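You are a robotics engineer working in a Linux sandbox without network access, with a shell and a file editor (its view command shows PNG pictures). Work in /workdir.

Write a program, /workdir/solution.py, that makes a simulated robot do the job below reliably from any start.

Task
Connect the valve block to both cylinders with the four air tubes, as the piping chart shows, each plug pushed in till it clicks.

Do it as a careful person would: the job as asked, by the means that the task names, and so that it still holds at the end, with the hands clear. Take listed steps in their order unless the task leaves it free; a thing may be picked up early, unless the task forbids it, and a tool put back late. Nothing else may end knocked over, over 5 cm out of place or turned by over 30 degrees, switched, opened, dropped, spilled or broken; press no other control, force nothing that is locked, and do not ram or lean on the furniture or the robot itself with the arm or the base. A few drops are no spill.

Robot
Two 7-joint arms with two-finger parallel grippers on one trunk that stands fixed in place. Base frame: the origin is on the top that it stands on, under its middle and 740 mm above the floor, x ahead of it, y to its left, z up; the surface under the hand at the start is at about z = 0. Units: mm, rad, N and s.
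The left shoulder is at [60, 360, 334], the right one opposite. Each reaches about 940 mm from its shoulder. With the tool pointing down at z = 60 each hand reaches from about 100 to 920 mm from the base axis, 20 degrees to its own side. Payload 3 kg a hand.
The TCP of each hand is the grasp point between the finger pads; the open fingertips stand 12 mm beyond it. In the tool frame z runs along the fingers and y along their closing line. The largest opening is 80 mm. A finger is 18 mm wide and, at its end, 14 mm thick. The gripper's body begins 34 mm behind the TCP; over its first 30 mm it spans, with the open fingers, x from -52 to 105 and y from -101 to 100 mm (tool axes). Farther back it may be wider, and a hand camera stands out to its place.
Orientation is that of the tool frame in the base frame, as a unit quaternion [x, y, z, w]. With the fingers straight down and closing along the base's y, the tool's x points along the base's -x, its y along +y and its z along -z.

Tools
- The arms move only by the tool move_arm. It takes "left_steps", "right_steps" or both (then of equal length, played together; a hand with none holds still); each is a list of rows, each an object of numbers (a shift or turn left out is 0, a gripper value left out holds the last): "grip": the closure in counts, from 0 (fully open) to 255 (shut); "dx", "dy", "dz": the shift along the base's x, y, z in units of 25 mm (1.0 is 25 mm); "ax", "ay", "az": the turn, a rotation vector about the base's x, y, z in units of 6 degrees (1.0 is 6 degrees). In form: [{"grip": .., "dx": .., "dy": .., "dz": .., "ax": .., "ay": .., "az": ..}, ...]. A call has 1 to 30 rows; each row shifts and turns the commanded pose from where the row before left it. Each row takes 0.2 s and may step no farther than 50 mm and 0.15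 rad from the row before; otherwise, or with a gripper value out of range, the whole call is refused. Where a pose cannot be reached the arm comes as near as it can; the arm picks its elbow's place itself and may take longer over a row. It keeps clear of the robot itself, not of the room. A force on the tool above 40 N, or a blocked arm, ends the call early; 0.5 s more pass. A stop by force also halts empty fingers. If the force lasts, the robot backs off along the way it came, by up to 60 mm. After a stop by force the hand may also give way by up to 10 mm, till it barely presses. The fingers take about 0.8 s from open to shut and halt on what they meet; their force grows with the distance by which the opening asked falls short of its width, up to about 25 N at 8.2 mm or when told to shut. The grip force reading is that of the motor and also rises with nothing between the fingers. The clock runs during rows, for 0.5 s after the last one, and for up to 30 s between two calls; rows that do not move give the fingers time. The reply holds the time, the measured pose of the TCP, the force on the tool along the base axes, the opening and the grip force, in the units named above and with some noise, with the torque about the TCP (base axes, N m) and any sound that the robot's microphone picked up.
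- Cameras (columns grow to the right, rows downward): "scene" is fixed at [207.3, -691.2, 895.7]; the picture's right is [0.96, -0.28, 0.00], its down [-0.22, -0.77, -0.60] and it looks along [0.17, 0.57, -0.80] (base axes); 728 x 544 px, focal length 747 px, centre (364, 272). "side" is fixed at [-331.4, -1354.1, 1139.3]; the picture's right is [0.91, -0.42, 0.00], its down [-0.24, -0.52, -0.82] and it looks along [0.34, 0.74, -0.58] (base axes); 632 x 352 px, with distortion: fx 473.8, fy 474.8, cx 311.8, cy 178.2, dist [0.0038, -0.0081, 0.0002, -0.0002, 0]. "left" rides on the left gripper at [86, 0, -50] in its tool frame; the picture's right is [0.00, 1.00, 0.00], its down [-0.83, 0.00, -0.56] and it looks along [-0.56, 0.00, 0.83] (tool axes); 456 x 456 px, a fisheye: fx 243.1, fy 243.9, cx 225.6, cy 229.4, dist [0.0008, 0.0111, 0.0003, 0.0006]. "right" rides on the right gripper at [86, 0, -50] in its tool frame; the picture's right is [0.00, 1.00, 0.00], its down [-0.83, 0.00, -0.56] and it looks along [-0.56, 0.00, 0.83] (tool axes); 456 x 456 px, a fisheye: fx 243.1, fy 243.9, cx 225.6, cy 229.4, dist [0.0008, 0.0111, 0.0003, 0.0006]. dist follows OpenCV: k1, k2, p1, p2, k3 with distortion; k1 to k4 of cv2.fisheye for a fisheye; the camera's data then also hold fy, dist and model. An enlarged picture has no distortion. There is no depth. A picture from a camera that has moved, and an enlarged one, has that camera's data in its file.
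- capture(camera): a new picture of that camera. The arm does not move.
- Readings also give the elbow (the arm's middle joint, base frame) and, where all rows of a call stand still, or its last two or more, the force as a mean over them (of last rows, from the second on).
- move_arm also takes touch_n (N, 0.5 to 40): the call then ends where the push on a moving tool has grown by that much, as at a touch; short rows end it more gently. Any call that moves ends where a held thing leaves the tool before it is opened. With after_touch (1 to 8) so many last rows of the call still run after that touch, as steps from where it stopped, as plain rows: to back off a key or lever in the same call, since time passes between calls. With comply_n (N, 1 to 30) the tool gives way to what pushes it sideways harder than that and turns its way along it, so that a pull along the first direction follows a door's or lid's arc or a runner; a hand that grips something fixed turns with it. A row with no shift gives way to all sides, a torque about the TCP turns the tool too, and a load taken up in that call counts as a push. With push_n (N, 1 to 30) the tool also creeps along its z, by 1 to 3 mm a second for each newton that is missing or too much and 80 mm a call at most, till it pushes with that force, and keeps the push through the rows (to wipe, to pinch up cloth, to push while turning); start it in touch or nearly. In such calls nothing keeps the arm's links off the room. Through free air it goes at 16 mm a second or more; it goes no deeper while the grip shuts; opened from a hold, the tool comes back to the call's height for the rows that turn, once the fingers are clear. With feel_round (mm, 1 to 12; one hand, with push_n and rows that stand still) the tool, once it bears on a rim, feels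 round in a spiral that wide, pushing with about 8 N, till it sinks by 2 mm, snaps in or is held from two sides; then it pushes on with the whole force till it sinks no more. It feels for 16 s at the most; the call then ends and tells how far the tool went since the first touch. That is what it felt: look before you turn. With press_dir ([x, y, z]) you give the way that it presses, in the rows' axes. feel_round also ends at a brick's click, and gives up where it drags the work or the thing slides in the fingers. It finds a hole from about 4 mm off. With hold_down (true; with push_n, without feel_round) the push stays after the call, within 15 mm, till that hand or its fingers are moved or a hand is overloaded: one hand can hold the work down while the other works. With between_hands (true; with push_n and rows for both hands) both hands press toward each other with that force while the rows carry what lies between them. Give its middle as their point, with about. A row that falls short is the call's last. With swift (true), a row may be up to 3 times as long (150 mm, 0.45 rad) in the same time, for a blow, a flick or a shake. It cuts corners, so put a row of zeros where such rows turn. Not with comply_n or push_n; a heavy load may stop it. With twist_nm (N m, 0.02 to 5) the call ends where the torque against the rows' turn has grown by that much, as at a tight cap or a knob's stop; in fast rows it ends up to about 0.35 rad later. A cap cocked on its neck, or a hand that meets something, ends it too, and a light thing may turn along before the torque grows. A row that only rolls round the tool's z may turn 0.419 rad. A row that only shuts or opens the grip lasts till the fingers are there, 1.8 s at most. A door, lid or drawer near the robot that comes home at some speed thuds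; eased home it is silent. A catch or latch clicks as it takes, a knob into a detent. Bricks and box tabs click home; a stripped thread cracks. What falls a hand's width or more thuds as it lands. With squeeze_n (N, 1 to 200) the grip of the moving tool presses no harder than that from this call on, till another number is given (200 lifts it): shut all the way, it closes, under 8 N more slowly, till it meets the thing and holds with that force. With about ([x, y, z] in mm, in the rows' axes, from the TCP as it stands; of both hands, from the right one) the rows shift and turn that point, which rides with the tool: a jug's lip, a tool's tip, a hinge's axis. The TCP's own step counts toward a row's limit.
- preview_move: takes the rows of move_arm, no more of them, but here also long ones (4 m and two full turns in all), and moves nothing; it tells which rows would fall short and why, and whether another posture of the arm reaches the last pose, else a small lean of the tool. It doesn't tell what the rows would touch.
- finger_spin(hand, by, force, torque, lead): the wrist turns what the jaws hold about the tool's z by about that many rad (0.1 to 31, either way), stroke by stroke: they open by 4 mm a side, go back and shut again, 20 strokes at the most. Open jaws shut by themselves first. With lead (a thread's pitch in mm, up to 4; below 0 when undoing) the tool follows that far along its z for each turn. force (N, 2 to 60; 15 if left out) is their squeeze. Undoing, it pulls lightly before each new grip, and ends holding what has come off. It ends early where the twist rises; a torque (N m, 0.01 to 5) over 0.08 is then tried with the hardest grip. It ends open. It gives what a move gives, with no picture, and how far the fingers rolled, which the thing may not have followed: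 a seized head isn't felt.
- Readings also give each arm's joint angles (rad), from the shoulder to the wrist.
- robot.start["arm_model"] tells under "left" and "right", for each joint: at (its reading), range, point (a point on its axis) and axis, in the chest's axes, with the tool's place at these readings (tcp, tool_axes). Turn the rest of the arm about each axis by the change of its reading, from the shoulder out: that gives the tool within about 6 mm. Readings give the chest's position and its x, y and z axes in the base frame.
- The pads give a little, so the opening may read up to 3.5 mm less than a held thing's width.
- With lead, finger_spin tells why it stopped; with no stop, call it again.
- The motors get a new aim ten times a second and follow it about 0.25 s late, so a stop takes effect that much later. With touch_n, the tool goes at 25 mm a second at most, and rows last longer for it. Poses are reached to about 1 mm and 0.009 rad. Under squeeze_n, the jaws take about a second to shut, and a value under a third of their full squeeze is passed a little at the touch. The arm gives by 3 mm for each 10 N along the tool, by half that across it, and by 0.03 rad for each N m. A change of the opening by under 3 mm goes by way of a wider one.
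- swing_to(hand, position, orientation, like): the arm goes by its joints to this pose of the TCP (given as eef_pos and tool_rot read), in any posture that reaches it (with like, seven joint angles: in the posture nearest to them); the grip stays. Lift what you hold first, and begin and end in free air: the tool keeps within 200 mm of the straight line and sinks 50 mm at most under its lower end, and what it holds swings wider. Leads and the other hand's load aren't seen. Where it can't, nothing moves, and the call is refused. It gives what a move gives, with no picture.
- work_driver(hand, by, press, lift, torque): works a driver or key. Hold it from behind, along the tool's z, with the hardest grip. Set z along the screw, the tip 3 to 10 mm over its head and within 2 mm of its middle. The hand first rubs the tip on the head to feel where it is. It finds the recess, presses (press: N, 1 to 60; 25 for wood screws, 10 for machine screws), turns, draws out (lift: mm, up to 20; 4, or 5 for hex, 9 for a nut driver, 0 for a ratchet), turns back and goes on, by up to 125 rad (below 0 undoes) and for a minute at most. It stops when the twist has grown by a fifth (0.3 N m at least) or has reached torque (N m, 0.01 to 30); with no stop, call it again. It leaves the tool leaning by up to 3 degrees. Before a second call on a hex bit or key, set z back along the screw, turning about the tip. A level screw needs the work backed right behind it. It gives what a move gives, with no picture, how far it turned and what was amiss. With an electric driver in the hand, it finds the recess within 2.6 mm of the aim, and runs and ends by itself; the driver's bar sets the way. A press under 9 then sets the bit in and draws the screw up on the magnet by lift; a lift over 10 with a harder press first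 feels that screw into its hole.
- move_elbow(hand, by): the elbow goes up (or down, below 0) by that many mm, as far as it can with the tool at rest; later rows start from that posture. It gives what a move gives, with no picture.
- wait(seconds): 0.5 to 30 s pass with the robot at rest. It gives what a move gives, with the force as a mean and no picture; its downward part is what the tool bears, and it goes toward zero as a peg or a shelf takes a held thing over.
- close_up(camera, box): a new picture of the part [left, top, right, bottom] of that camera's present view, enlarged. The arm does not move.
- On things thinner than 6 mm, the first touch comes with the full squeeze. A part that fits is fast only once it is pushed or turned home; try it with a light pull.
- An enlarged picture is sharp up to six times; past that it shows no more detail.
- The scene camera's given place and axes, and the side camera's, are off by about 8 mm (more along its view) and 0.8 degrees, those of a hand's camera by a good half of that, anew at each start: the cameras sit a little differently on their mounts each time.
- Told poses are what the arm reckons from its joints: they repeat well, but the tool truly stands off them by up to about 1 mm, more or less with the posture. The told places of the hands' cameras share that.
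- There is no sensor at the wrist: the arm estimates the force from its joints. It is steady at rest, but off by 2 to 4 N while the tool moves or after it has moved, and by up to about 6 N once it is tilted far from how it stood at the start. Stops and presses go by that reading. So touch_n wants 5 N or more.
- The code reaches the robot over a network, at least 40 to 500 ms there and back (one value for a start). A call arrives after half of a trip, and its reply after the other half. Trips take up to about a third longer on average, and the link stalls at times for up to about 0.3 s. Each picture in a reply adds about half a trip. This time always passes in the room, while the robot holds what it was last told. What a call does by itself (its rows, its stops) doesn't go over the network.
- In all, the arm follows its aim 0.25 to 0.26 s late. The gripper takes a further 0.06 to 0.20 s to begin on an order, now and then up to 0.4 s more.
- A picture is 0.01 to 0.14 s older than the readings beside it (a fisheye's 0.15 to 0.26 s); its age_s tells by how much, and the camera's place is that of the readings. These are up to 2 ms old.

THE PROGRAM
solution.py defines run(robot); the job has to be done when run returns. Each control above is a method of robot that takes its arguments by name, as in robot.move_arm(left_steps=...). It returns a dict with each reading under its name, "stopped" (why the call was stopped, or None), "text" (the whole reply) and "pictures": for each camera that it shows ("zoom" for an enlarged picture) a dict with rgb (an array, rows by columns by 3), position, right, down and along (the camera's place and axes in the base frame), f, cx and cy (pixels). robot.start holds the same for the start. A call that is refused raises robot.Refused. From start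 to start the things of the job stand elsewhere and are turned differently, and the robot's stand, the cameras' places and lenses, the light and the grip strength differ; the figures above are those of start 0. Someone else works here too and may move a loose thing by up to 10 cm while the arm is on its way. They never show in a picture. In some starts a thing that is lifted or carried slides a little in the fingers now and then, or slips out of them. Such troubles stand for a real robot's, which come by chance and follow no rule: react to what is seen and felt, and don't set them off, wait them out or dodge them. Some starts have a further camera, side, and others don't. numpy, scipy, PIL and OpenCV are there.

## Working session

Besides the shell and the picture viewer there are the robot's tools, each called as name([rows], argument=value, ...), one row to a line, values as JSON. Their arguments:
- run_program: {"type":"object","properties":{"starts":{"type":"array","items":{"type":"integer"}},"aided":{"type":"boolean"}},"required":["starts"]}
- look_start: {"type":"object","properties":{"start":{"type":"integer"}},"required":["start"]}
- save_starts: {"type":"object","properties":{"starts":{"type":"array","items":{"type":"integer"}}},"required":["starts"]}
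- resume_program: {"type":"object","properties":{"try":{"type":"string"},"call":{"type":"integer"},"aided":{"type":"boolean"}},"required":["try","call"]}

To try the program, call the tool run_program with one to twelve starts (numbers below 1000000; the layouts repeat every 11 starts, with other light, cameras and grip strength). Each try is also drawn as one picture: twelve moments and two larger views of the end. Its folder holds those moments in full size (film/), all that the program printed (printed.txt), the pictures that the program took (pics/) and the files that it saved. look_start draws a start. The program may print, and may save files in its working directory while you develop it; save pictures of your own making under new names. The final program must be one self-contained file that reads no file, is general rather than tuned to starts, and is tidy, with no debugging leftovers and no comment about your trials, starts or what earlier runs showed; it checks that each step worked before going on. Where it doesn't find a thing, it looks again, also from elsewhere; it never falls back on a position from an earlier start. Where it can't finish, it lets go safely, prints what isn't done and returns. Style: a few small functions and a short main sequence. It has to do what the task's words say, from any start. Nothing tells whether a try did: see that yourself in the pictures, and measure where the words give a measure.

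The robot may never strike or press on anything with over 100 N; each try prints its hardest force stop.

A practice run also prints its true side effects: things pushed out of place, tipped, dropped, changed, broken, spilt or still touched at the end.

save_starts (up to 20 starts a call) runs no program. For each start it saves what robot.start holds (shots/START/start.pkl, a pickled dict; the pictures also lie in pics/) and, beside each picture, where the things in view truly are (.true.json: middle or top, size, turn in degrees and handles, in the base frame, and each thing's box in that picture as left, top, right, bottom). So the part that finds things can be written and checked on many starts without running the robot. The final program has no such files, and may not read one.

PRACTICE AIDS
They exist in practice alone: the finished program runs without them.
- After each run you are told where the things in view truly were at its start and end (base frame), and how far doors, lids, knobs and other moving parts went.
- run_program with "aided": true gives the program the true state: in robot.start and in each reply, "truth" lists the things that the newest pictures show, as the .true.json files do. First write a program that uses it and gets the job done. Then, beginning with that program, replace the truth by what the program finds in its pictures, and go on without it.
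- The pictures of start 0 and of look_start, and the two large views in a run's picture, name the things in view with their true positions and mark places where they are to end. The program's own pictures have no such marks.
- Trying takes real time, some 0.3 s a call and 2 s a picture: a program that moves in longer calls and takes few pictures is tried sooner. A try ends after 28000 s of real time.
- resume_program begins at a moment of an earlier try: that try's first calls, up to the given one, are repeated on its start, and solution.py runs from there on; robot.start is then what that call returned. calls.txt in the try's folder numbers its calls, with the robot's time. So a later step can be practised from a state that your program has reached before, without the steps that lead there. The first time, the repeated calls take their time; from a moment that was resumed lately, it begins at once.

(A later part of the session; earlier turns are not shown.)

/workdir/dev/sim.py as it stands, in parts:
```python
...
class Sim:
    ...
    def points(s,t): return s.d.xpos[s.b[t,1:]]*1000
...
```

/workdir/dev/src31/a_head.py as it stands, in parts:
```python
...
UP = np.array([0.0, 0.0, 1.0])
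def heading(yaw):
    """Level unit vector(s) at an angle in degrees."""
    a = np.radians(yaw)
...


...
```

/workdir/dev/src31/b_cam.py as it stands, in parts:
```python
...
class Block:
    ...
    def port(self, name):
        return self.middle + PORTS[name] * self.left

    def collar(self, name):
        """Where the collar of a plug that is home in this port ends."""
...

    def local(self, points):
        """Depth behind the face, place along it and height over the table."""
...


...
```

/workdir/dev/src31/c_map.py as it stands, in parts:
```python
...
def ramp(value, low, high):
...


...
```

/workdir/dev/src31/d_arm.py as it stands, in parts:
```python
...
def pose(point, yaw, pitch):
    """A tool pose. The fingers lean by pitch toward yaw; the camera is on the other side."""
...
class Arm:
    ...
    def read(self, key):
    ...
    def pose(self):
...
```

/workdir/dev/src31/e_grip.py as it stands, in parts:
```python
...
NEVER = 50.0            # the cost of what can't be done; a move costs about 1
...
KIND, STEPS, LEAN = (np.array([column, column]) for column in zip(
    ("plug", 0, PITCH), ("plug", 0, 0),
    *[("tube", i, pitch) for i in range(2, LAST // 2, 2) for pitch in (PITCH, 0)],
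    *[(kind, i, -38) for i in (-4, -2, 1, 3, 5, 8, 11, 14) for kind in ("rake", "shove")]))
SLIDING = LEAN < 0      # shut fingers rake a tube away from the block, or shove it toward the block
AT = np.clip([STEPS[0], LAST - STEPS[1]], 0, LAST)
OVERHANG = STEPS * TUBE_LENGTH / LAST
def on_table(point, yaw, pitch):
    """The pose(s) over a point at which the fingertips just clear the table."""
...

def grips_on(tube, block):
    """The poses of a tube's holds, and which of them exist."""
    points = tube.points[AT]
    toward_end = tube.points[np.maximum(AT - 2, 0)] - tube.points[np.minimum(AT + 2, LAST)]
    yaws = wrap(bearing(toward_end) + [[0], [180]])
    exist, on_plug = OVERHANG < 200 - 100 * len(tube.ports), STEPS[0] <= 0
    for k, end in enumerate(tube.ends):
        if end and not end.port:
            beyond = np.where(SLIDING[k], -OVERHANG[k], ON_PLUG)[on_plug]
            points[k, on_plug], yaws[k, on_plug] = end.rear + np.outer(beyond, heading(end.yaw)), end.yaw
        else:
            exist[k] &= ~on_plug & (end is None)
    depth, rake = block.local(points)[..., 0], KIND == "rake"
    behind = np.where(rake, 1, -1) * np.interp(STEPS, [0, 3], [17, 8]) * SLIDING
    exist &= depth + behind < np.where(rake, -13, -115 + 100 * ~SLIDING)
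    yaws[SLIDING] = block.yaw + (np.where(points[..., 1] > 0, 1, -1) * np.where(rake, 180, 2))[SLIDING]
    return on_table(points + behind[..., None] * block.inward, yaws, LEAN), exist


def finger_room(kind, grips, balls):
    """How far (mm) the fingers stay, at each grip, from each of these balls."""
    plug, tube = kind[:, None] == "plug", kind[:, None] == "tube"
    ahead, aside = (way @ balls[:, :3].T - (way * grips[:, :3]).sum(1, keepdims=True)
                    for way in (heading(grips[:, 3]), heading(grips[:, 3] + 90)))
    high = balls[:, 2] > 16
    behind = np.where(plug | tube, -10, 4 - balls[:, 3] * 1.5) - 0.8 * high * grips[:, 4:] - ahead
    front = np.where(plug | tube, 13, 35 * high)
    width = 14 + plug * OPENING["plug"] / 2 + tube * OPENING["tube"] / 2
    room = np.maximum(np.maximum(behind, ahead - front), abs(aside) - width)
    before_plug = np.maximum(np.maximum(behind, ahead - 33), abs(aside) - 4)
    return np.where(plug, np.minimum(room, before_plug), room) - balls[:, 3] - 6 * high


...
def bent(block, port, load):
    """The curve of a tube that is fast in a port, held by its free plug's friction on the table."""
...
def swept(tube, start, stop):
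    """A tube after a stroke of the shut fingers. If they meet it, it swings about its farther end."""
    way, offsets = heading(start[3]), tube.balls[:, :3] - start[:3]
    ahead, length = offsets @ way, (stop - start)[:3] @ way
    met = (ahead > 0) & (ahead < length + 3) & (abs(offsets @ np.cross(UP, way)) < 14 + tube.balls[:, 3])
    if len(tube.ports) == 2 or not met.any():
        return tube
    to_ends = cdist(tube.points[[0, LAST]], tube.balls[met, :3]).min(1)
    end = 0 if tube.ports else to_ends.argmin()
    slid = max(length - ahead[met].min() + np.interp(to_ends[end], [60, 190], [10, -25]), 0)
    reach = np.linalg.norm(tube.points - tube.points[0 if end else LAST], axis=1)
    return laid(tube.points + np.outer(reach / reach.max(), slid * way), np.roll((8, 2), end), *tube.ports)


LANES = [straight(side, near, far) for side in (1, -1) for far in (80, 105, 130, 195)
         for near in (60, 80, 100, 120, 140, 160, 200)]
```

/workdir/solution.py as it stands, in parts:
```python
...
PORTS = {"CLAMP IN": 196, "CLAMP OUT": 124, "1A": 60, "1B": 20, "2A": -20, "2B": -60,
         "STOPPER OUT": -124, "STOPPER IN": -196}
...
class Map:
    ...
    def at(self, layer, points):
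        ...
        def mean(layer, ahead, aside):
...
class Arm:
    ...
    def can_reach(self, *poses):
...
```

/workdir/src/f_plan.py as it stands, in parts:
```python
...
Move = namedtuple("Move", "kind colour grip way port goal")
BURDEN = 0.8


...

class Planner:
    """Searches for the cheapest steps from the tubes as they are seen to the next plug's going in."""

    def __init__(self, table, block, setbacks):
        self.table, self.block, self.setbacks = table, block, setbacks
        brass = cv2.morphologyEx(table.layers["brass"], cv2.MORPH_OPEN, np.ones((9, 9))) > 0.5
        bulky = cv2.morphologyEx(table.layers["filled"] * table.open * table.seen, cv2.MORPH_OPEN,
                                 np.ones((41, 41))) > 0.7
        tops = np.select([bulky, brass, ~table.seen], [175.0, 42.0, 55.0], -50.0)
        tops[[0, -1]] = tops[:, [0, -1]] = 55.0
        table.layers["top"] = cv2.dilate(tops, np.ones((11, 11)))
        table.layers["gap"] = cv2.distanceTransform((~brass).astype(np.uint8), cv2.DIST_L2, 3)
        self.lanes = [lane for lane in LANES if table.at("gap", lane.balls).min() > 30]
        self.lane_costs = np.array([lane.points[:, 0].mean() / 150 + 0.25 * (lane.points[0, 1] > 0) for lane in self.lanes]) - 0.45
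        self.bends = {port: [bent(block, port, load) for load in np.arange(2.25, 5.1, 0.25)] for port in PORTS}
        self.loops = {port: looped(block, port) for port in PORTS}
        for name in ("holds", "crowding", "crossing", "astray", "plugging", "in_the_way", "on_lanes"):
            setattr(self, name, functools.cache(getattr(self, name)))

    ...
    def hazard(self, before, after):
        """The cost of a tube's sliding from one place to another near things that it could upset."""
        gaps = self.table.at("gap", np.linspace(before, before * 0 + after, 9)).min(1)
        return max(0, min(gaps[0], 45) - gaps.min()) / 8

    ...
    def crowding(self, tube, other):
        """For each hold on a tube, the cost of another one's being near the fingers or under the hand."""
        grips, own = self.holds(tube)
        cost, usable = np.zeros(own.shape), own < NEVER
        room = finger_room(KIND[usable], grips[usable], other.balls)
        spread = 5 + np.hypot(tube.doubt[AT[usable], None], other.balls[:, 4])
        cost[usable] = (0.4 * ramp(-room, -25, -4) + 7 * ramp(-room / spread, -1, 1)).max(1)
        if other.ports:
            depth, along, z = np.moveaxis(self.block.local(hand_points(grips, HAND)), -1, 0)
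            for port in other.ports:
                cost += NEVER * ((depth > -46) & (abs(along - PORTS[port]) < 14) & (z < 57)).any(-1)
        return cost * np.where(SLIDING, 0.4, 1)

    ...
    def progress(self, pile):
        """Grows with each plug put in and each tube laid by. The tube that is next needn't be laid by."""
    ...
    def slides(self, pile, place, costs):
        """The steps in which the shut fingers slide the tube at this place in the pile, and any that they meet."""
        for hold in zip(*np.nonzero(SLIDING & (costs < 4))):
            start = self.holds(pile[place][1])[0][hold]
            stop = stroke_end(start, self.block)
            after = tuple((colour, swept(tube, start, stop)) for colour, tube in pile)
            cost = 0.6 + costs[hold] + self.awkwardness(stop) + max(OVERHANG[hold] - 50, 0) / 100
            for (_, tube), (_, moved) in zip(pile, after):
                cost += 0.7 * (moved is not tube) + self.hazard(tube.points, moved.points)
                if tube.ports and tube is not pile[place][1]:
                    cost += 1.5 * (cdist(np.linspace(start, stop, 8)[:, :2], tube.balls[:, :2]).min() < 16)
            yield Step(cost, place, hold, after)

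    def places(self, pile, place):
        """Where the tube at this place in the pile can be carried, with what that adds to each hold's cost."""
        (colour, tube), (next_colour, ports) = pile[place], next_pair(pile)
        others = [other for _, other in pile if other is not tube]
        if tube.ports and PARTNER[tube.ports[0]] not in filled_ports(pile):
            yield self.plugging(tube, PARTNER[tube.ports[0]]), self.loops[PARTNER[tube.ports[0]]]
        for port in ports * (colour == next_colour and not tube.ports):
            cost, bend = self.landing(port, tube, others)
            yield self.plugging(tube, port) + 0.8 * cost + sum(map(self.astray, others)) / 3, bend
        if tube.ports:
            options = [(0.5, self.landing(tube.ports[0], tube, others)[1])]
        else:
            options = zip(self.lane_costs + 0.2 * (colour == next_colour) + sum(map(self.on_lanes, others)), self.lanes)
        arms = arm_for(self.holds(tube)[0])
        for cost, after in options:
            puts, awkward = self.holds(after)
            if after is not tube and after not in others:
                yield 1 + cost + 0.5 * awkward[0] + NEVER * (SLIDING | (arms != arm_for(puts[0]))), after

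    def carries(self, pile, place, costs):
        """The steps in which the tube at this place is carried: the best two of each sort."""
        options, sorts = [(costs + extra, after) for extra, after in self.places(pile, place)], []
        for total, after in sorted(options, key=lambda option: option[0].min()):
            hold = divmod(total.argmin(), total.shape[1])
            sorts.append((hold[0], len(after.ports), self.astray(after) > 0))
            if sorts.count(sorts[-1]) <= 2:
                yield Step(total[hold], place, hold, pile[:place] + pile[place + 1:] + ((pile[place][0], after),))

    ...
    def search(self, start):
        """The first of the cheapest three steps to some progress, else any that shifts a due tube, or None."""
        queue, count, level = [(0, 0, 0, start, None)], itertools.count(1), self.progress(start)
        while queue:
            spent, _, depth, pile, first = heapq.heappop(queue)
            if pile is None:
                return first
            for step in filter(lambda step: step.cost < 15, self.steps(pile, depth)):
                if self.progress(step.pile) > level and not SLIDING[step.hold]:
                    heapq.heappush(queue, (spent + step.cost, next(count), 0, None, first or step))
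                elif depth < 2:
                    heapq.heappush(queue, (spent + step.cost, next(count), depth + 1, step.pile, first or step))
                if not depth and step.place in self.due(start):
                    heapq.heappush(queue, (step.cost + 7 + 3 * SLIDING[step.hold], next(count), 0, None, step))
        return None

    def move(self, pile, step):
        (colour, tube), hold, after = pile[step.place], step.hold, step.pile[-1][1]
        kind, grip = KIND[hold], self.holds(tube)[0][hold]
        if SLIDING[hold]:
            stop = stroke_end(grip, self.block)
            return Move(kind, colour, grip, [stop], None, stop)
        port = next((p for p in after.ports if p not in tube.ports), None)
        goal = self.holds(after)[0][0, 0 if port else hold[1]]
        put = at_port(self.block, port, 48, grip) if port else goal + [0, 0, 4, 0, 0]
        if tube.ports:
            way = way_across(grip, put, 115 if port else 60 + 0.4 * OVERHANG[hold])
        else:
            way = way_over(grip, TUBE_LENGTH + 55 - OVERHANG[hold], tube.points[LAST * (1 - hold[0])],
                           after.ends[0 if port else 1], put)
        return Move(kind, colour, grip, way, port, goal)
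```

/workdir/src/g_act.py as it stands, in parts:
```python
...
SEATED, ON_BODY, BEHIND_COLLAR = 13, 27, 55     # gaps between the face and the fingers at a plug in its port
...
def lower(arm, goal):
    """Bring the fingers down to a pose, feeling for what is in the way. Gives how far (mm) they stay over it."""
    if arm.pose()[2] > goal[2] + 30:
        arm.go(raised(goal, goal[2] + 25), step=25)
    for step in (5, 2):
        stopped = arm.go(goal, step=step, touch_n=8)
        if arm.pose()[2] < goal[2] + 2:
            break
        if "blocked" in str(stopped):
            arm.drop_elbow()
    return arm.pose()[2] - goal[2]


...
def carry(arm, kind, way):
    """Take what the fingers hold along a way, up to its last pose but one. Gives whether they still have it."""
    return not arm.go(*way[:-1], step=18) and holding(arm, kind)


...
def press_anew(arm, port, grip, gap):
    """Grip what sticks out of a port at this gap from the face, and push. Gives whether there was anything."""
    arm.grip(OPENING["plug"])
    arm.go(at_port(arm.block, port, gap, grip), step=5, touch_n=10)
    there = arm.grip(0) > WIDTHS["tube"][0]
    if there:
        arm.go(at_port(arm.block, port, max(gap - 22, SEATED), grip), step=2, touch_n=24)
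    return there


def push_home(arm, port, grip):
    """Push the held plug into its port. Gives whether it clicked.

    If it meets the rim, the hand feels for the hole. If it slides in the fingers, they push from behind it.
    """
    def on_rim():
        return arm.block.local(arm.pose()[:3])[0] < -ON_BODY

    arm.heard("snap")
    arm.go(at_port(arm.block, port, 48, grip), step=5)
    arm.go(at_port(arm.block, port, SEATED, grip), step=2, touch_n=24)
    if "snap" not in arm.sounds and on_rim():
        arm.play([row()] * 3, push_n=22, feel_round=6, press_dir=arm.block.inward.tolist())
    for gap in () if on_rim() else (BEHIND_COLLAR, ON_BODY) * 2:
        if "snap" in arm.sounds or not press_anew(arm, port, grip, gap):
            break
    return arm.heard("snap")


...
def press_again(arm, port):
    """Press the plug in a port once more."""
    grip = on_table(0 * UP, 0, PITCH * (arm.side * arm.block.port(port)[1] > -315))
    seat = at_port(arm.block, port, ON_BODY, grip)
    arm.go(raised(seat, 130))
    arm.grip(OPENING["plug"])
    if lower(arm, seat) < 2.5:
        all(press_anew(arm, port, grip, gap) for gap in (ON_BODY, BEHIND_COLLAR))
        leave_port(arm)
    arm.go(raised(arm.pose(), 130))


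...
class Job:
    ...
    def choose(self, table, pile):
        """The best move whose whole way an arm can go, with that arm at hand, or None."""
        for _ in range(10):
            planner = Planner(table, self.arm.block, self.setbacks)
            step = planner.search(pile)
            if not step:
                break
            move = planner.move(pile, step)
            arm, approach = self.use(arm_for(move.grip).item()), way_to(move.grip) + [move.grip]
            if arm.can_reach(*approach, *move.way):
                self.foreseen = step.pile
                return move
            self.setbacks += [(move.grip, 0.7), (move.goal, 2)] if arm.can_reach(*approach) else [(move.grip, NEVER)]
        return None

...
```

View /workdir/v/charts.png

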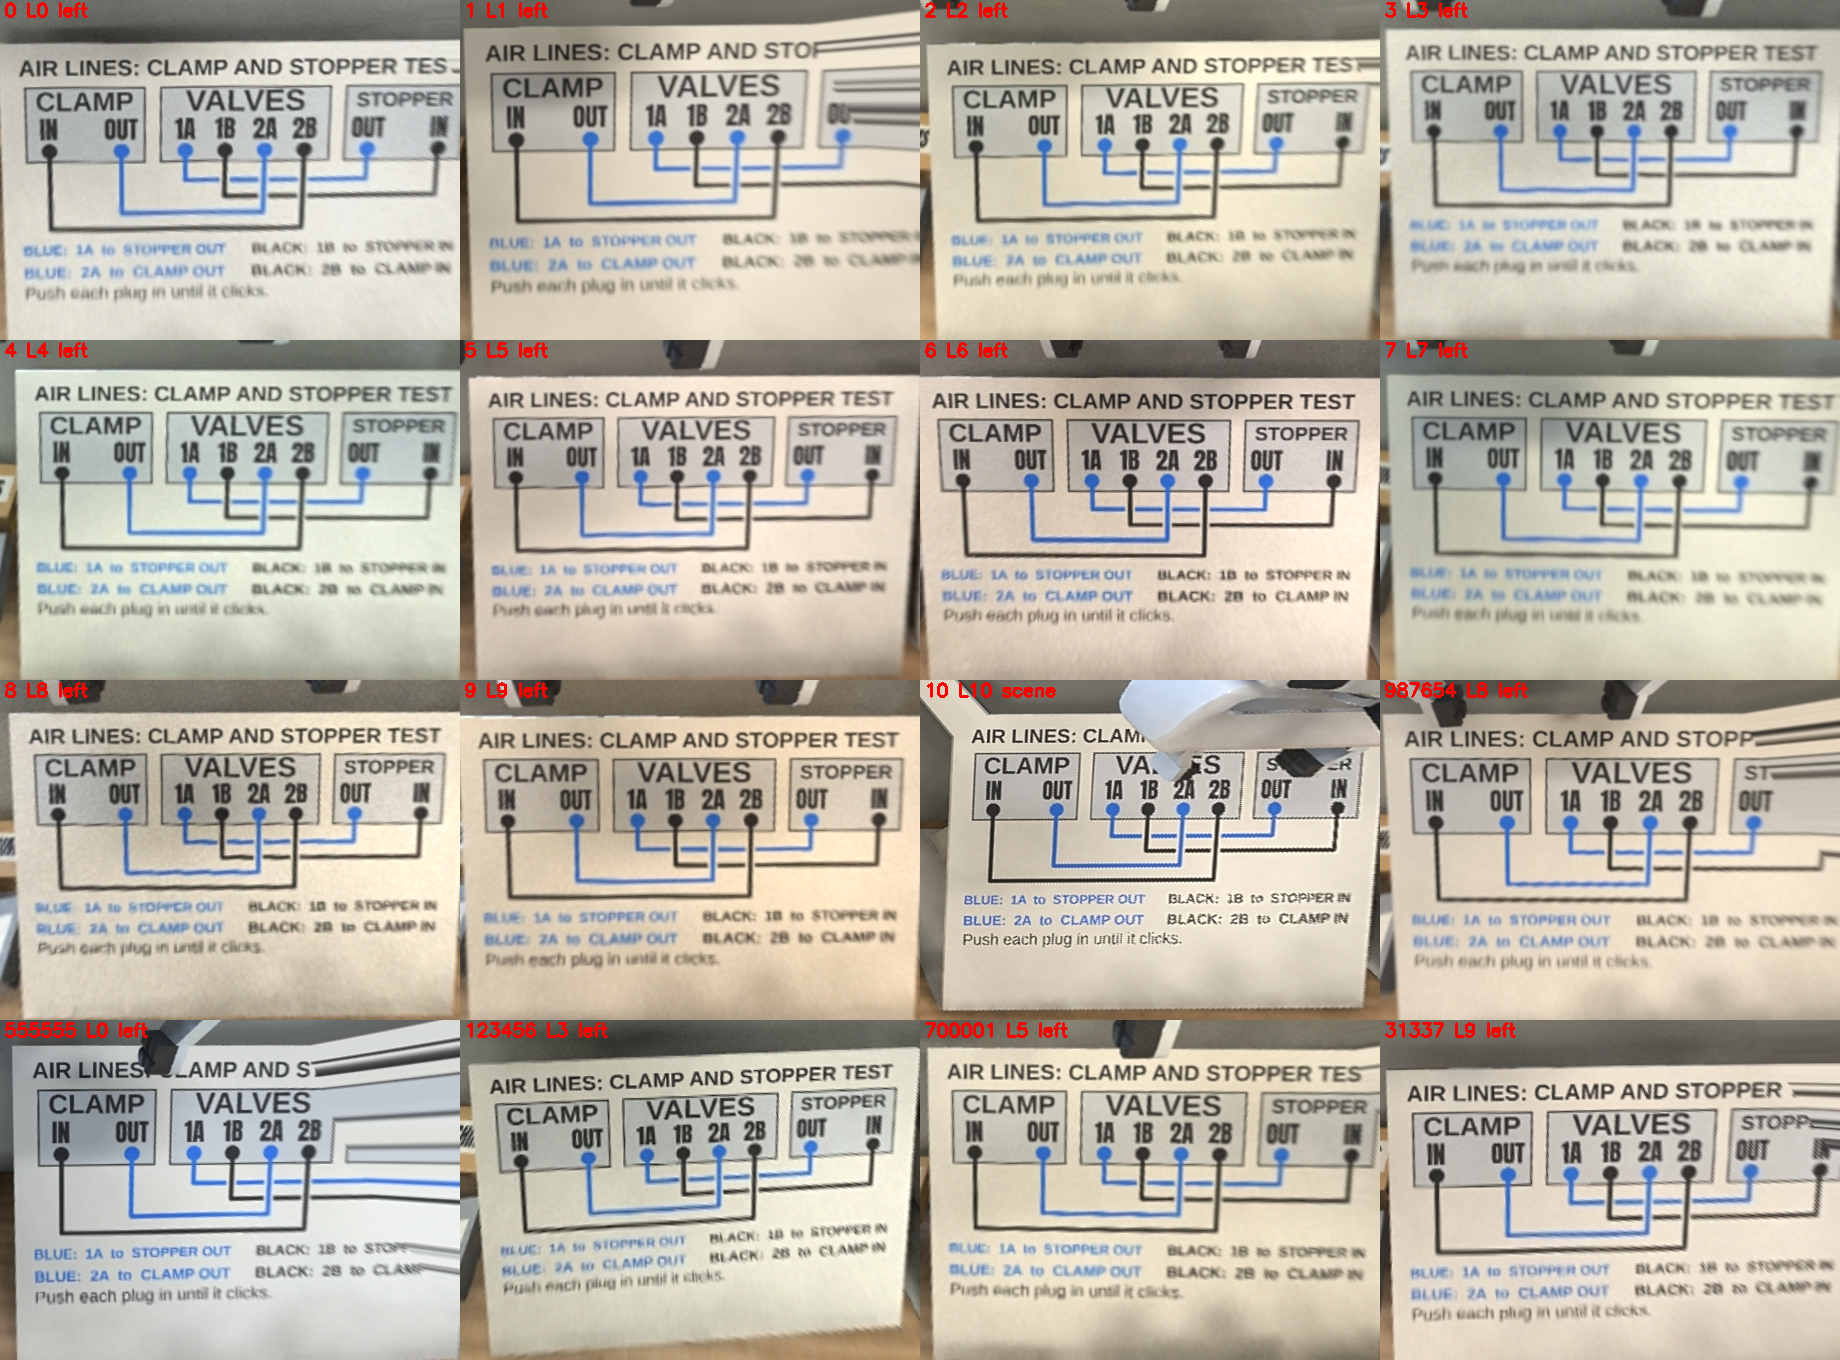

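```bash
cd /workdir && python - <<'E'
def sub(f,a,b):
    s=open(f).read(); assert s.count(a)==1,(f,a,s.count(a)); open(f,'w').write(s.replace(a,b))
g='src/g_act.py'; f='src/f_plan.py'; e='src/e_grip.py'
sub(g,'''    """Push the held plug into its port. Gives whether it clicked.

    If it meets the rim, the hand feels for the hole. If it slides in the fingers, they push from behind it.
    """
    def on_rim():
        return arm.block.local(arm.pose()[:3])[0] < -ON_BODY
''','''    """Push the held plug into its port. Gives whether it clicked.

    If it meets the rim, the hand feels for the hole. As the plug can slide in the fingers,
    the last push is from behind its collar.
    """
    def entered():
        return "snap" in arm.sounds or arm.block.local(arm.pose()[:3])[0] > -ON_BODY
''')
sub(g,'''    if "snap" not in arm.sounds and on_rim():
''','''    if not entered():
''')
sub(g,'''    for gap in () if on_rim() else (BEHIND_COLLAR, ON_BODY) * 2:
        if "snap" in arm.sounds or not press_anew(arm, port, grip, gap):
            break
''','''    for _ in range(2 if entered() else 0):
        press_anew(arm, port, grip, BEHIND_COLLAR)
        if "snap" in arm.sounds or not press_anew(arm, port, grip, ON_BODY):
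            break
''')
sub(g,'''        all(press_anew(arm, port, grip, gap) for gap in (ON_BODY, BEHIND_COLLAR))
''','''        if press_anew(arm, port, grip, ON_BODY):
            press_anew(arm, port, grip, BEHIND_COLLAR)
''')
sub(g,'for step in (5, 2):','for step in (3, 2):')
sub(e,'''    depth, rake = block.local(points)[..., 0], KIND == "rake"
    behind = np.where(rake, 1, -1) * np.interp(STEPS, [0, 3], [17, 8]) * SLIDING
    exist &= depth + behind < np.where(rake, -13, -115 + 100 * ~SLIDING)
    yaws[SLIDING] = block.yaw + (np.where(points[..., 1] > 0, 1, -1) * np.where(rake, 180, 2))[SLIDING]
    return on_table(points + behind[..., None] * block.inward, yaws, LEAN), exist
''','''    yaws[SLIDING] = block.yaw + (np.where(points[..., 1] > 0, 1, -1) * np.where(RAKING, 180, 2))[SLIDING]
    points[SLIDING] = behind_tube(tube, points[SLIDING], yaws[SLIDING])
    exist &= block.local(points)[..., 0] < np.select([RAKING, SLIDING], [-13, -115], -15)
    return on_table(points, yaws, LEAN), exist
''')
sub(e,'''def grips_on(tube, block):''','''def offsets(points, yaws, balls):
    """How far each ball lies ahead of each point, and how far to its left."""
    return [way @ balls[:, :3].T - (way * points).sum(1, keepdims=True)
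            for way in (heading(yaws), heading(yaws + 90))]


def behind_tube(tube, points, yaws):
    """Where the shut fingers come down beside a tube for strokes through these points of it."""
    (ahead, aside), radius = offsets(points, yaws, tube.balls), tube.balls[:, 3]
    under_fingers = (abs(ahead) < 45) & (abs(aside) < 14 + radius / 2)
    return points - (under_fingers * (1.8 * radius + 2 - ahead)).max(1, keepdims=True) * heading(yaws)


def grips_on(tube, block):''')
sub(e,'''    ahead, aside = (way @ balls[:, :3].T - (way * grips[:, :3]).sum(1, keepdims=True)
                    for way in (heading(grips[:, 3]), heading(grips[:, 3] + 90)))
''','''    ahead, aside = offsets(grips[:, :3], grips[:, 3], balls)
''')
sub(e,'''SLIDING = LEAN < 0      # shut fingers rake a tube away from the block, or shove it toward the block
''','''# The shut fingers rake a tube away from the block, or shove it toward the block.
SLIDING, RAKING = LEAN < 0, KIND == "rake"
''')
sub(e,'''    way, offsets = heading(start[3]), tube.balls[:, :3] - start[:3]
    ahead, length = offsets @ way, (stop - start)[:3] @ way
    met = (ahead > 0) & (ahead < length + 3) & (abs(offsets @ np.cross(UP, way)) < 14 + tube.balls[:, 3])
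''','''    way, length = heading(start[3]), np.linalg.norm((stop - start)[:2])
    (ahead,), (aside,) = offsets(start[None, :3], start[None, 3], tube.balls)
    met = (ahead > 0) & (ahead < length + 3) & (abs(aside) < 14 + tube.balls[:, 3])
''')
sub(f,'''        cost[usable] = (0.4 * ramp(-room, -25, -4) + 7 * ramp(-room / spread, -1, 1)).max(1)
''','''        collision = np.interp(-room / spread, [-1, 0.3, 1], [0, 4.5, 13])
        cost[usable] = (0.4 * ramp(-room, -25, -4) + collision).max(1)
''')
sub(f,'step.cost < 15','step.cost < 22')
sub(f,'np.linspace(before, before * 0 + after, 9)','np.linspace(before, np.broadcast_to(after, before.shape), 9)')
E
awk 'length>110{print FILENAME":"FNR": "length}' src/*.py; python dev/t_state.py 031_start10019 13 3;  python dev/t_state.py 031_start10019 18 3; grep " #" runs/031_start123456/log.txt | sed -n 6,9p;  python dev/t_state.py 031_start123456 6 6
```

```text
src/f_plan.py:38: 131
src/f_plan.py:39: 111
src/f_plan.py:149: 115
src/f_plan.py:162: 111
src/f_plan.py:173: 120
src/f_plan.py:187: 114
src/f_plan.py:198: 111
src/f_plan.py:208: 112
src/f_plan.py:210: 111
src/g_act.py:97: 113
src/g_act.py:127: 112
src/g_act.py:158: 111
src/g_act.py:273: 117
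blue [(138, 171, 96), (159, -199, -87)] 
blue [(120, 177, 93), (108, -193, -95)] 
black ['STOPPER IN', '1B'] 
black [(128, -165, -90), (99, 202, 97)] 
1.5 0 shove 5 [134. 132.  16.   2. -38.] own 0.0 all 0.2 m 39 [(195, 175, 87), (160, -199, -95)] 0
        then 4.8 0 tube 6 [193. 126.  13.  87.   0.] own 0.1 all 2.4 m 79 [(60, 196, 93), (80, -175, -86)] 0
1.5 0 shove 3 [133. 148.  16.   2. -38.] own 0.0 all 0.2 m 25 [(197, 175, 86), (160, -199, -95)] 0
        then 4.8 0 tube 6 [195. 126.  13.  87.   0.] own 0.1 all 2.4 m 79 [(60, 196, 93), (80, -175, -86)] 0
1.6 0 shove 8 [137. 108.  16.   2. -38.] own 0.0 all 0.2 m 60 [(193, 175, 87), (160, -199, -95)] 0
        then 4.8 0 tube 6 [191. 126.  13.  88.   0.] own 0.1 all 2.4 m 78 [(60, 196, 93), (80, -175, -86)] 0
best 1.5 0 shove 5 [134. 132.  16.   2. -38.] own 0.0 all 0.2 m 39 [(195, 175, 87), (160, -199, -95)] 0
blue [(109, -192, -96), (121, 177, 95)] 
black ['1B', 'STOPPER IN'] 
black [(98, 204, 93), (131, -163, -94)] 
blue ['1A', 'STOPPER OUT'] 
1.5 0 shove 5 [117. 137.  16.   2. -38.] own 0.0 all 0.2 m 24 [(109, -194, -107), (197, 181, 83)] -1
        then 4.3 0 plug 0 [198. 192.  16.  83.  20.] own 0.0 all 3.1 m 43 [(60, 196, 93), (80, -175, -86)] 1
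1.9 0 shove 8 [119. 113.  16.   2. -38.] own 0.0 all 0.4 m 46 [(109, -194, -107), (195, 180, 83)] -1
        then 4.2 0 plug 0 [196. 192.  16.  83.  20.] own 0.0 all 3.0 m 43 [(60, 196, 93), (80, -175, -86)] 1
1.9 0 shove 3 [116. 153.  16.   2. -38.] own 0.2 all 0.6 m 10 [(109, -194, -107), (198, 181, 82)] -1
        then 4.3 0 plug 0 [199. 192.  16.  83.  20.] own 0.0 all 3.1 m 43 [(60, 196, 93), (80, -175, -86)] 1
best 1.5 0 shove 5 [117. 137.  16.   2. -38.] own 0.0 all 0.2 m 24 [(109, -194, -107), (197, 181, 83)] -1
 318.5 #6 r  blu (36,-216,-97) (82,151,83) | blu (278,-411,-73) (110,-94,135) | bla (138,195,85) (69,-166,-101) | bla (102,175,87) (80,-194,-92)
 348.7 #7 l  blu (36,-214,-98) (83,152,82) | blu (110,-91,135) (278,-409,-73) | bla (68,-166,-100) (138,197,84) | bla (102,177,87) (80,-193,-90)
 369.9 #8 l  blu (36,-213,-98) (83,153,82) | blu (110,-91,135) (278,-409,-73) | bla (67,-165,-99) (138,196,84) | bla (79,-192,-90) (102,177,87)
 395.9 #9 l  blu (36,-214,-98) (83,152,82) | blu (286,-423,-78) (152,-93,129) | bla (71,-165,-106) (138,197,85) | bla (103,171,92) (87,-191,-99)
blue [(36, -216, -97), (83, 152, 83)] 
blue [(279, -411, -73), (111, -94, 135)] astray
black [(138, 195, 85), (69, -166, -101)] 
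black [(102, 176, 87), (81, -194, -92)] 
1.3 1 shove 5 [ 119. -123.   16.   -2.  -38.] own 0.0 all 0.0 m 37 [(280, -414, -85), (182, -97, 127)] 0
        then 2.4 1 plug 0 [175. -88.  13. 128.   0.] own 0.3 all 0.3 m 5 [(200, 196, 79), (130, -169, -100)] 0
1.4 1 shove 3 [ 107. -111.   16.   -2.  -38.] own 0.0 all 0.1 m 42 [(280, -414, -88), (200, -97, 125)] 0
        then 2.3 1 tube 2 [ 208. -108.   13.  125.    0.] own 0.4 all 0.4 m 1 [(160, 196, 85), (130, -175, -94)] 1
1.4 1 shove 8 [ 134. -142.   16.   -2.  -38.] own 0.0 all 0.0 m 31 [(280, -414, -82), (167, -96, 129)] 0
        then 2.5 1 plug 0 [159. -88.  13. 130.   0.] own 0.4 all 0.4 m 0 [(200, 196, 79), (130, -169, -100)] 0
1.6 2 shove 8 [119. 133.  16.   2. -38.] own 0.0 all 0.2 m 28 [(213, 200, 74), (70, -166, -111)] -1
        then 3.5 2 plug 0 [216. 211.  16.  75.  20.] own 0.0 all 0.8 m 20 [(160, 196, 85), (130, -175, -94)] 1
1.6 2 shove 5 [123. 157.  16.   2. -38.] own 0.1 all 0.3 m 12 [(208, 200, 75), (70, -166, -110)] -1
        then 3.5 2 plug 0 [211. 211.  16.  75.  20.] own 0.0 all 0.8 m 19 [(160, 196, 85), (130, -175, -94)] 1
1.7 1 shove 11 [ 149. -161.   16.   -2.  -38.] own 0.0 all 0.0 m 27 [(280, -414, -79), (149, -96, 132)] 0
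        then 4.9 1 plug 0 [141. -87.  13. 132.   0.] own 2.6 all 2.8 m -5 [(200, 196, 79), (130, -169, -100)] 0
best 1.4 1 shove 3 [ 107. -111.   16.   -2.  -38.] own 0.0 all 0.1 m 42 [(280, -414, -88), (200, -97, 125)] 0
```

```bash
cd /workdir && python - <<'E'
def sub(f,a,b):
    s=open(f).read(); assert s.count(a)==1,(f,a,s.count(a)); open(f,'w').write(s.replace(a,b))
g='src/g_act.py'; f='src/f_plan.py'; e='src/e_grip.py'
sub(f,'''        self.table, self.block, self.setbacks = table, block, setbacks
        brass = cv2.morphologyEx(table.layers["brass"], cv2.MORPH_OPEN, np.ones((9, 9))) > 0.5
        bulky = cv2.morphologyEx(table.layers["filled"] * table.open * table.seen, cv2.MORPH_OPEN,
                                 np.ones((41, 41))) > 0.7
        tops = np.select([bulky, brass, ~table.seen], [175.0, 42.0, 55.0], -50.0)
        tops[[0, -1]] = tops[:, [0, -1]] = 55.0
        table.layers["top"] = cv2.dilate(tops, np.ones((11, 11)))
        table.layers["gap"] = cv2.distanceTransform((~brass).astype(np.uint8), cv2.DIST_L2, 3)
        self.lanes = [lane for lane in LANES if table.at("gap", lane.balls).min() > 30]
        self.lane_costs = np.array([lane.points[:, 0].mean() / 150 + 0.25 * (lane.points[0, 1] > 0) for lane in self.lanes]) - 0.45
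        self.bends = {port: [bent(block, port, load) for load in np.arange(2.25, 5.1, 0.25)] for port in PORTS}
''','''        self.table, self.block, self.setbacks = table, block, setbacks
        mark_obstacles(table)
        self.lanes = [lane for lane in LANES if table.at("gap", lane.balls).min() > 30]
        self.lane_costs = np.array([lane.points[:, 0].mean() / 150 + 0.25 * (lane.points[0, 1] > 0) - 0.45
                                    for lane in self.lanes])
        self.bends = {port: [bent(block, port, load) for load in np.arange(2.25, 5.1, 0.25)]
                      for port in PORTS}
''')
sub(f,'''class Planner:
''','''def mark_obstacles(table):
    """Add to a map how high the other things stand, and the distance to the small ones, which can tip."""
    small = cv2.morphologyEx(table.layers["brass"], cv2.MORPH_OPEN, np.ones((9, 9))) > 0.5
    bulky = cv2.morphologyEx(table.layers["filled"] * table.open * table.seen, cv2.MORPH_OPEN,
                             np.ones((41, 41))) > 0.7
    tops = np.select([bulky, small, ~table.seen], [175.0, 42.0, 55.0], -50.0)
    tops[[0, -1]] = tops[:, [0, -1]] = 55.0
    table.layers["top"] = cv2.dilate(tops, np.ones((11, 11)))
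    table.layers["gap"] = cv2.distanceTransform((~small).astype(np.uint8), cv2.DIST_L2, 3)


class Planner:
''')
sub(f,'''"""The steps in which the shut fingers slide the tube at this place in the pile, and any that they meet."""''','''"""The steps in which the shut fingers slide the tube at this place, and any that they meet."""''')
sub(f,'''"""Where the tube at this place in the pile can be carried, with what that adds to each hold's cost."""''','''"""Where the tube at this place can be carried, with what that adds to each hold's cost."""''')
sub(f,'''            options = zip(self.lane_costs + 0.2 * (colour == next_colour) + sum(map(self.on_lanes, others)), self.lanes)
''','''            costs = self.lane_costs + 0.2 * (colour == next_colour) + sum(map(self.on_lanes, others))
            options = zip(costs, self.lanes)
''')
sub(f,'''        options, sorts = [(costs + extra, after) for extra, after in self.places(pile, place)], []
''','''        options = [(costs + extra, after) for extra, after in self.places(pile, place)]
        colour, rest, sorts = pile[place][0], pile[:place] + pile[place + 1:], []
''')
sub(f,'''pile[:place] + pile[place + 1:] + ((pile[place][0], after),))''','''rest + ((colour, after),))''')
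sub(f,'''        """The first of the cheapest three steps to some progress, else any that shifts a due tube, or None."""
        queue, count, level = [(0, 0, 0, start, None)], itertools.count(1), self.progress(start)
        while queue:
''','''        """The first of the cheapest three steps to some progress, else one that shifts a due tube."""
        def put(cost, first, pile=None, depth=0):
            heapq.heappush(queue, (cost, next(count), depth, pile, first))

        queue, count, level = [], itertools.count(), self.progress(start)
        put(0, None, start)
        while queue:
''')
sub(f,'''                    heapq.heappush(queue, (spent + step.cost, next(count), 0, None, first or step))
''','''                    put(spent + step.cost, first or step)
''')
sub(f,'''                    heapq.heappush(queue, (spent + step.cost, next(count), depth + 1, step.pile, first or step))
''','''                    put(spent + step.cost, first or step, step.pile, depth + 1)
''')
sub(f,'''                    heapq.heappush(queue, (step.cost + 7 + 3 * SLIDING[step.hold], next(count), 0, None, step))
''','''                    put(step.cost + 7 + 3 * SLIDING[step.hold], step)
''')
sub(f,'''    def move(self, pile, step):
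''','''    def move(self, pile, step):
        """The arm's move that makes a step."""
''')
sub(f,'BURDEN = 0.8\n','BURDEN = 0.8            # the cost of lifting a tube that another one lies on\n')
sub(g,'''"""Bring the fingers down to a pose, feeling for what is in the way. Gives how far (mm) they stay over it."""''','''"""Bring the fingers down to a pose, feeling their way. Gives how far (mm) they stay over it."""''')
sub(g,'''"""Take what the fingers hold along a way, up to its last pose but one. Gives whether they still have it."""''','''"""Go along a way, up to its last pose but one. Gives whether the fingers still have the tube."""''')
sub(g,'''"""Grip what sticks out of a port at this gap from the face, and push. Gives whether there was anything."""''','''"""Grip what sticks out of a port at this gap from the face and push. Gives whether it was there."""''')
sub(g,'''            self.setbacks += [(move.grip, 0.7), (move.goal, 2)] if arm.can_reach(*approach) else [(move.grip, NEVER)]
''','''            if arm.can_reach(*approach):
                self.setbacks += [(move.grip, 0.7), (move.goal, 2)]
            else:
                self.setbacks.append((move.grip, NEVER))
''')
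E
awk 'length>110{print FILENAME":"FNR": "length}' src/*.py; python dev/t_state.py 031_start10019 13 1 | tail -1; ./build.sh lite 72; python -m pyflakes solution.py 2>/dev/null | head
(nohup ./ep.sh s "CAP=40; ORDER='colour'; RANDOM=1" 101 104 114 108 102 116 119 120 121 122 123 124 125 126 127 128 >/dev/null 2>&1 &) ; sleep 570; cat v/ep_s.txt
```

```text
best 1.5 0 shove 5 [134. 132.  16.   2. -38.] own 0.0 all 0.2 m 39 [(195, 175, 87), (160, -199, -95)] 0
s 101 L2 ok 15 rrkrSFSvvrFSFSF 173s cpu 8
s 104 L5 ok 31 rrkrrSFrSFvvvvkkvvvkkvrSrrvbFSF 265s cpu 28
s 114 L4 ok 29 rrkrkrSFxxxxxxvrvr!rrSFvrrSFSF 214s cpu 26
s 108 L9 ok 18 rrrrSFSFvrS!vFkkrSF 152s cpu 7
s 102 L3 ok 16 rkrrSFSFrvrSFrSF 123s cpu 7
```

```bash
cd /workdir && python dev/episode.py s "TOP=6; HOLDS=4" 114:8 114:11 | cut -c1-170
```

```text
blue [(77, -175, -87), (61, 196, 92)] 
black [(140, -196, -84), (105, 174, 95)] 
blue [(54, -177, -91), (60, 194, 89)] 
black ['STOPPER IN', '1B'] 
1.3 1 shove 5 [101. 134.  16.   2. -38.] own 0.0 all 0.0 m 18 [[140, -196], [196, 178]] -1
1.4 1 shove 8 [103. 110.  16.   2. -38.] own 0.0 all 0.0 m 41 [[140, -196], [194, 178]] -1
1.6 1 shove 3 [ 99. 150.  16.   2. -38.] own 0.3 all 0.3 m 4 [[140, -196], [198, 178]] -1
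1.7 1 shove 11 [105.  85.  16.   2. -38.] own 0.0 all 0.0 m 56 [[140, -196], [188, 178]] -1
1.9 1 tube 2 [106. 158.  16.  96.  20.] own 0.0 all 0.3 m 38 [[100, 196], [130, -175]] 0
1.9 1 tube 2 [106. 158.  16.  96.  20.] own 0.0 all 0.3 m 38 [[120, 196], [130, -176]] 0
   hold 0 tube 2 [  77. -159.   13.  -88.    0.] own 0.2 all 7.5 m 11
   hold 0 tube 2 [  77. -159.   16.  -88.   20.] own 0.4 all 7.6 m 4
   hold 0 tube 4 [  76. -143.   13.  -88.    0.] own 0.1 all 10.1 m 27
   hold 0 plug 0 [  78. -187.   16.  -88.   20.] own 0.0 all 14.2 m 20
   carry 9.5 2 [  77. -159.   16.  -88.   20.] [[100, -196], [80, 175]] 0
   carry 9.5 2 [  77. -159.   16.  -88.   20.] [[100, -196], [105, 176]] 0
   carry 9.8 2 [  77. -159.   16.  -88.   20.] [[100, -196], [195, 164]] 0
   carry 10.3 2 [  77. -159.   16.  -88.   20.] [[80, -196], [195, 158]] 0
   hold 2 tube 6 [ 60. 146.  13.  89.   0.] own 0.1 all 13.7 m 24
   hold 2 plug 0 [ 60. 205.  16.  89.  20.] own 0.0 all 13.7 m 21
   hold 2 tube 4 [ 60. 162.  13.  89.   0.] own 0.3 all 13.9 m 8
   hold 2 tube 2 [ 60. 178.  16.  89.  20.] own 0.4 all 14.0 m 2
   carry 16.4 0 [ 60. 205.  16.  89.  20.] [[60, 196], [80, -175]] 0
   carry 16.5 0 [ 60. 205.  16.  89.  20.] [[80, 196], [80, -176]] 0
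   carry 17.1 6 [ 60. 146.  13.  89.   0.] [[200, 196], [80, -156]] 0
   carry 17.2 0 [ 60. 205.  16.  89.  20.] [[200, 196], [105, -164]] 0
best (np.float64(9.507329082472362), 0, np.str_('tube'))
blue [(77, -175, -87), (61, 196, 92)] 
black [(140, -196, -84), (105, 174, 95)] 
blue [(54, -177, -91), (60, 194, 89)] 
black ['STOPPER IN', '1B'] 
1.3 1 shove 5 [101. 134.  16.   2. -38.] own 0.0 all 0.0 m 18 [[140, -196], [196, 178]] -1
1.4 1 shove 8 [103. 110.  16.   2. -38.] own 0.0 all 0.0 m 41 [[140, -196], [194, 178]] -1
1.6 1 shove 3 [ 99. 150.  16.   2. -38.] own 0.3 all 0.3 m 4 [[140, -196], [198, 178]] -1
1.7 1 shove 11 [105.  85.  16.   2. -38.] own 0.0 all 0.0 m 56 [[140, -196], [188, 178]] -1
1.9 1 tube 2 [106. 158.  16.  96.  20.] own 0.0 all 0.3 m 38 [[100, 196], [130, -175]] 0
1.9 1 tube 2 [106. 158.  16.  96.  20.] own 0.0 all 0.3 m 38 [[120, 196], [130, -176]] 0
   hold 0 tube 2 [  77. -159.   13.  -88.    0.] own 1.7 all 9.0 m 11
   hold 0 tube 4 [  76. -143.   13.  -88.    0.] own 0.1 all 10.1 m 27
   hold 0 tube 2 [  77. -159.   16.  -88.   20.] own 3.4 all 10.6 m 4
   hold 0 plug 0 [  78. -187.   16.  -88.   20.] own 0.0 all 14.2 m 20
   carry 12.0 2 [  77. -159.   13.  -88.    0.] [[140, -196], [105, 174]] 0
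   carry 12.0 2 [  77. -159.   13.  -88.    0.] [[120, -196], [105, 176]] 0
   carry 12.2 2 [  77. -159.   13.  -88.    0.] [[120, -196], [195, 168]] 0
   carry 12.3 2 [  77. -159.   13.  -88.    0.] [[100, -196], [195, 164]] 0
   hold 2 tube 6 [ 60. 146.  13.  89.   0.] own 0.1 all 13.7 m 24
   hold 2 plug 0 [ 60. 205.  16.  89.  20.] own 0.0 all 13.7 m 21
   hold 2 tube 4 [ 60. 162.  13.  89.   0.] own 0.3 all 13.9 m 8
   hold 2 tube 2 [ 60. 178.  16.  89.  20.] own 0.4 all 14.0 m 2
   carry 16.4 0 [ 60. 205.  16.  89.  20.] [[60, 196], [80, -175]] 0
   carry 16.5 0 [ 60. 205.  16.  89.  20.] [[80, 196], [80, -176]] 0
   carry 17.1 6 [ 60. 146.  13.  89.   0.] [[200, 196], [80, -156]] 0
   carry 17.2 0 [ 60. 205.  16.  89.  20.] [[200, 196], [105, -164]] 0
best (np.float64(12.322152471204003), 0, np.str_('tube'))
```

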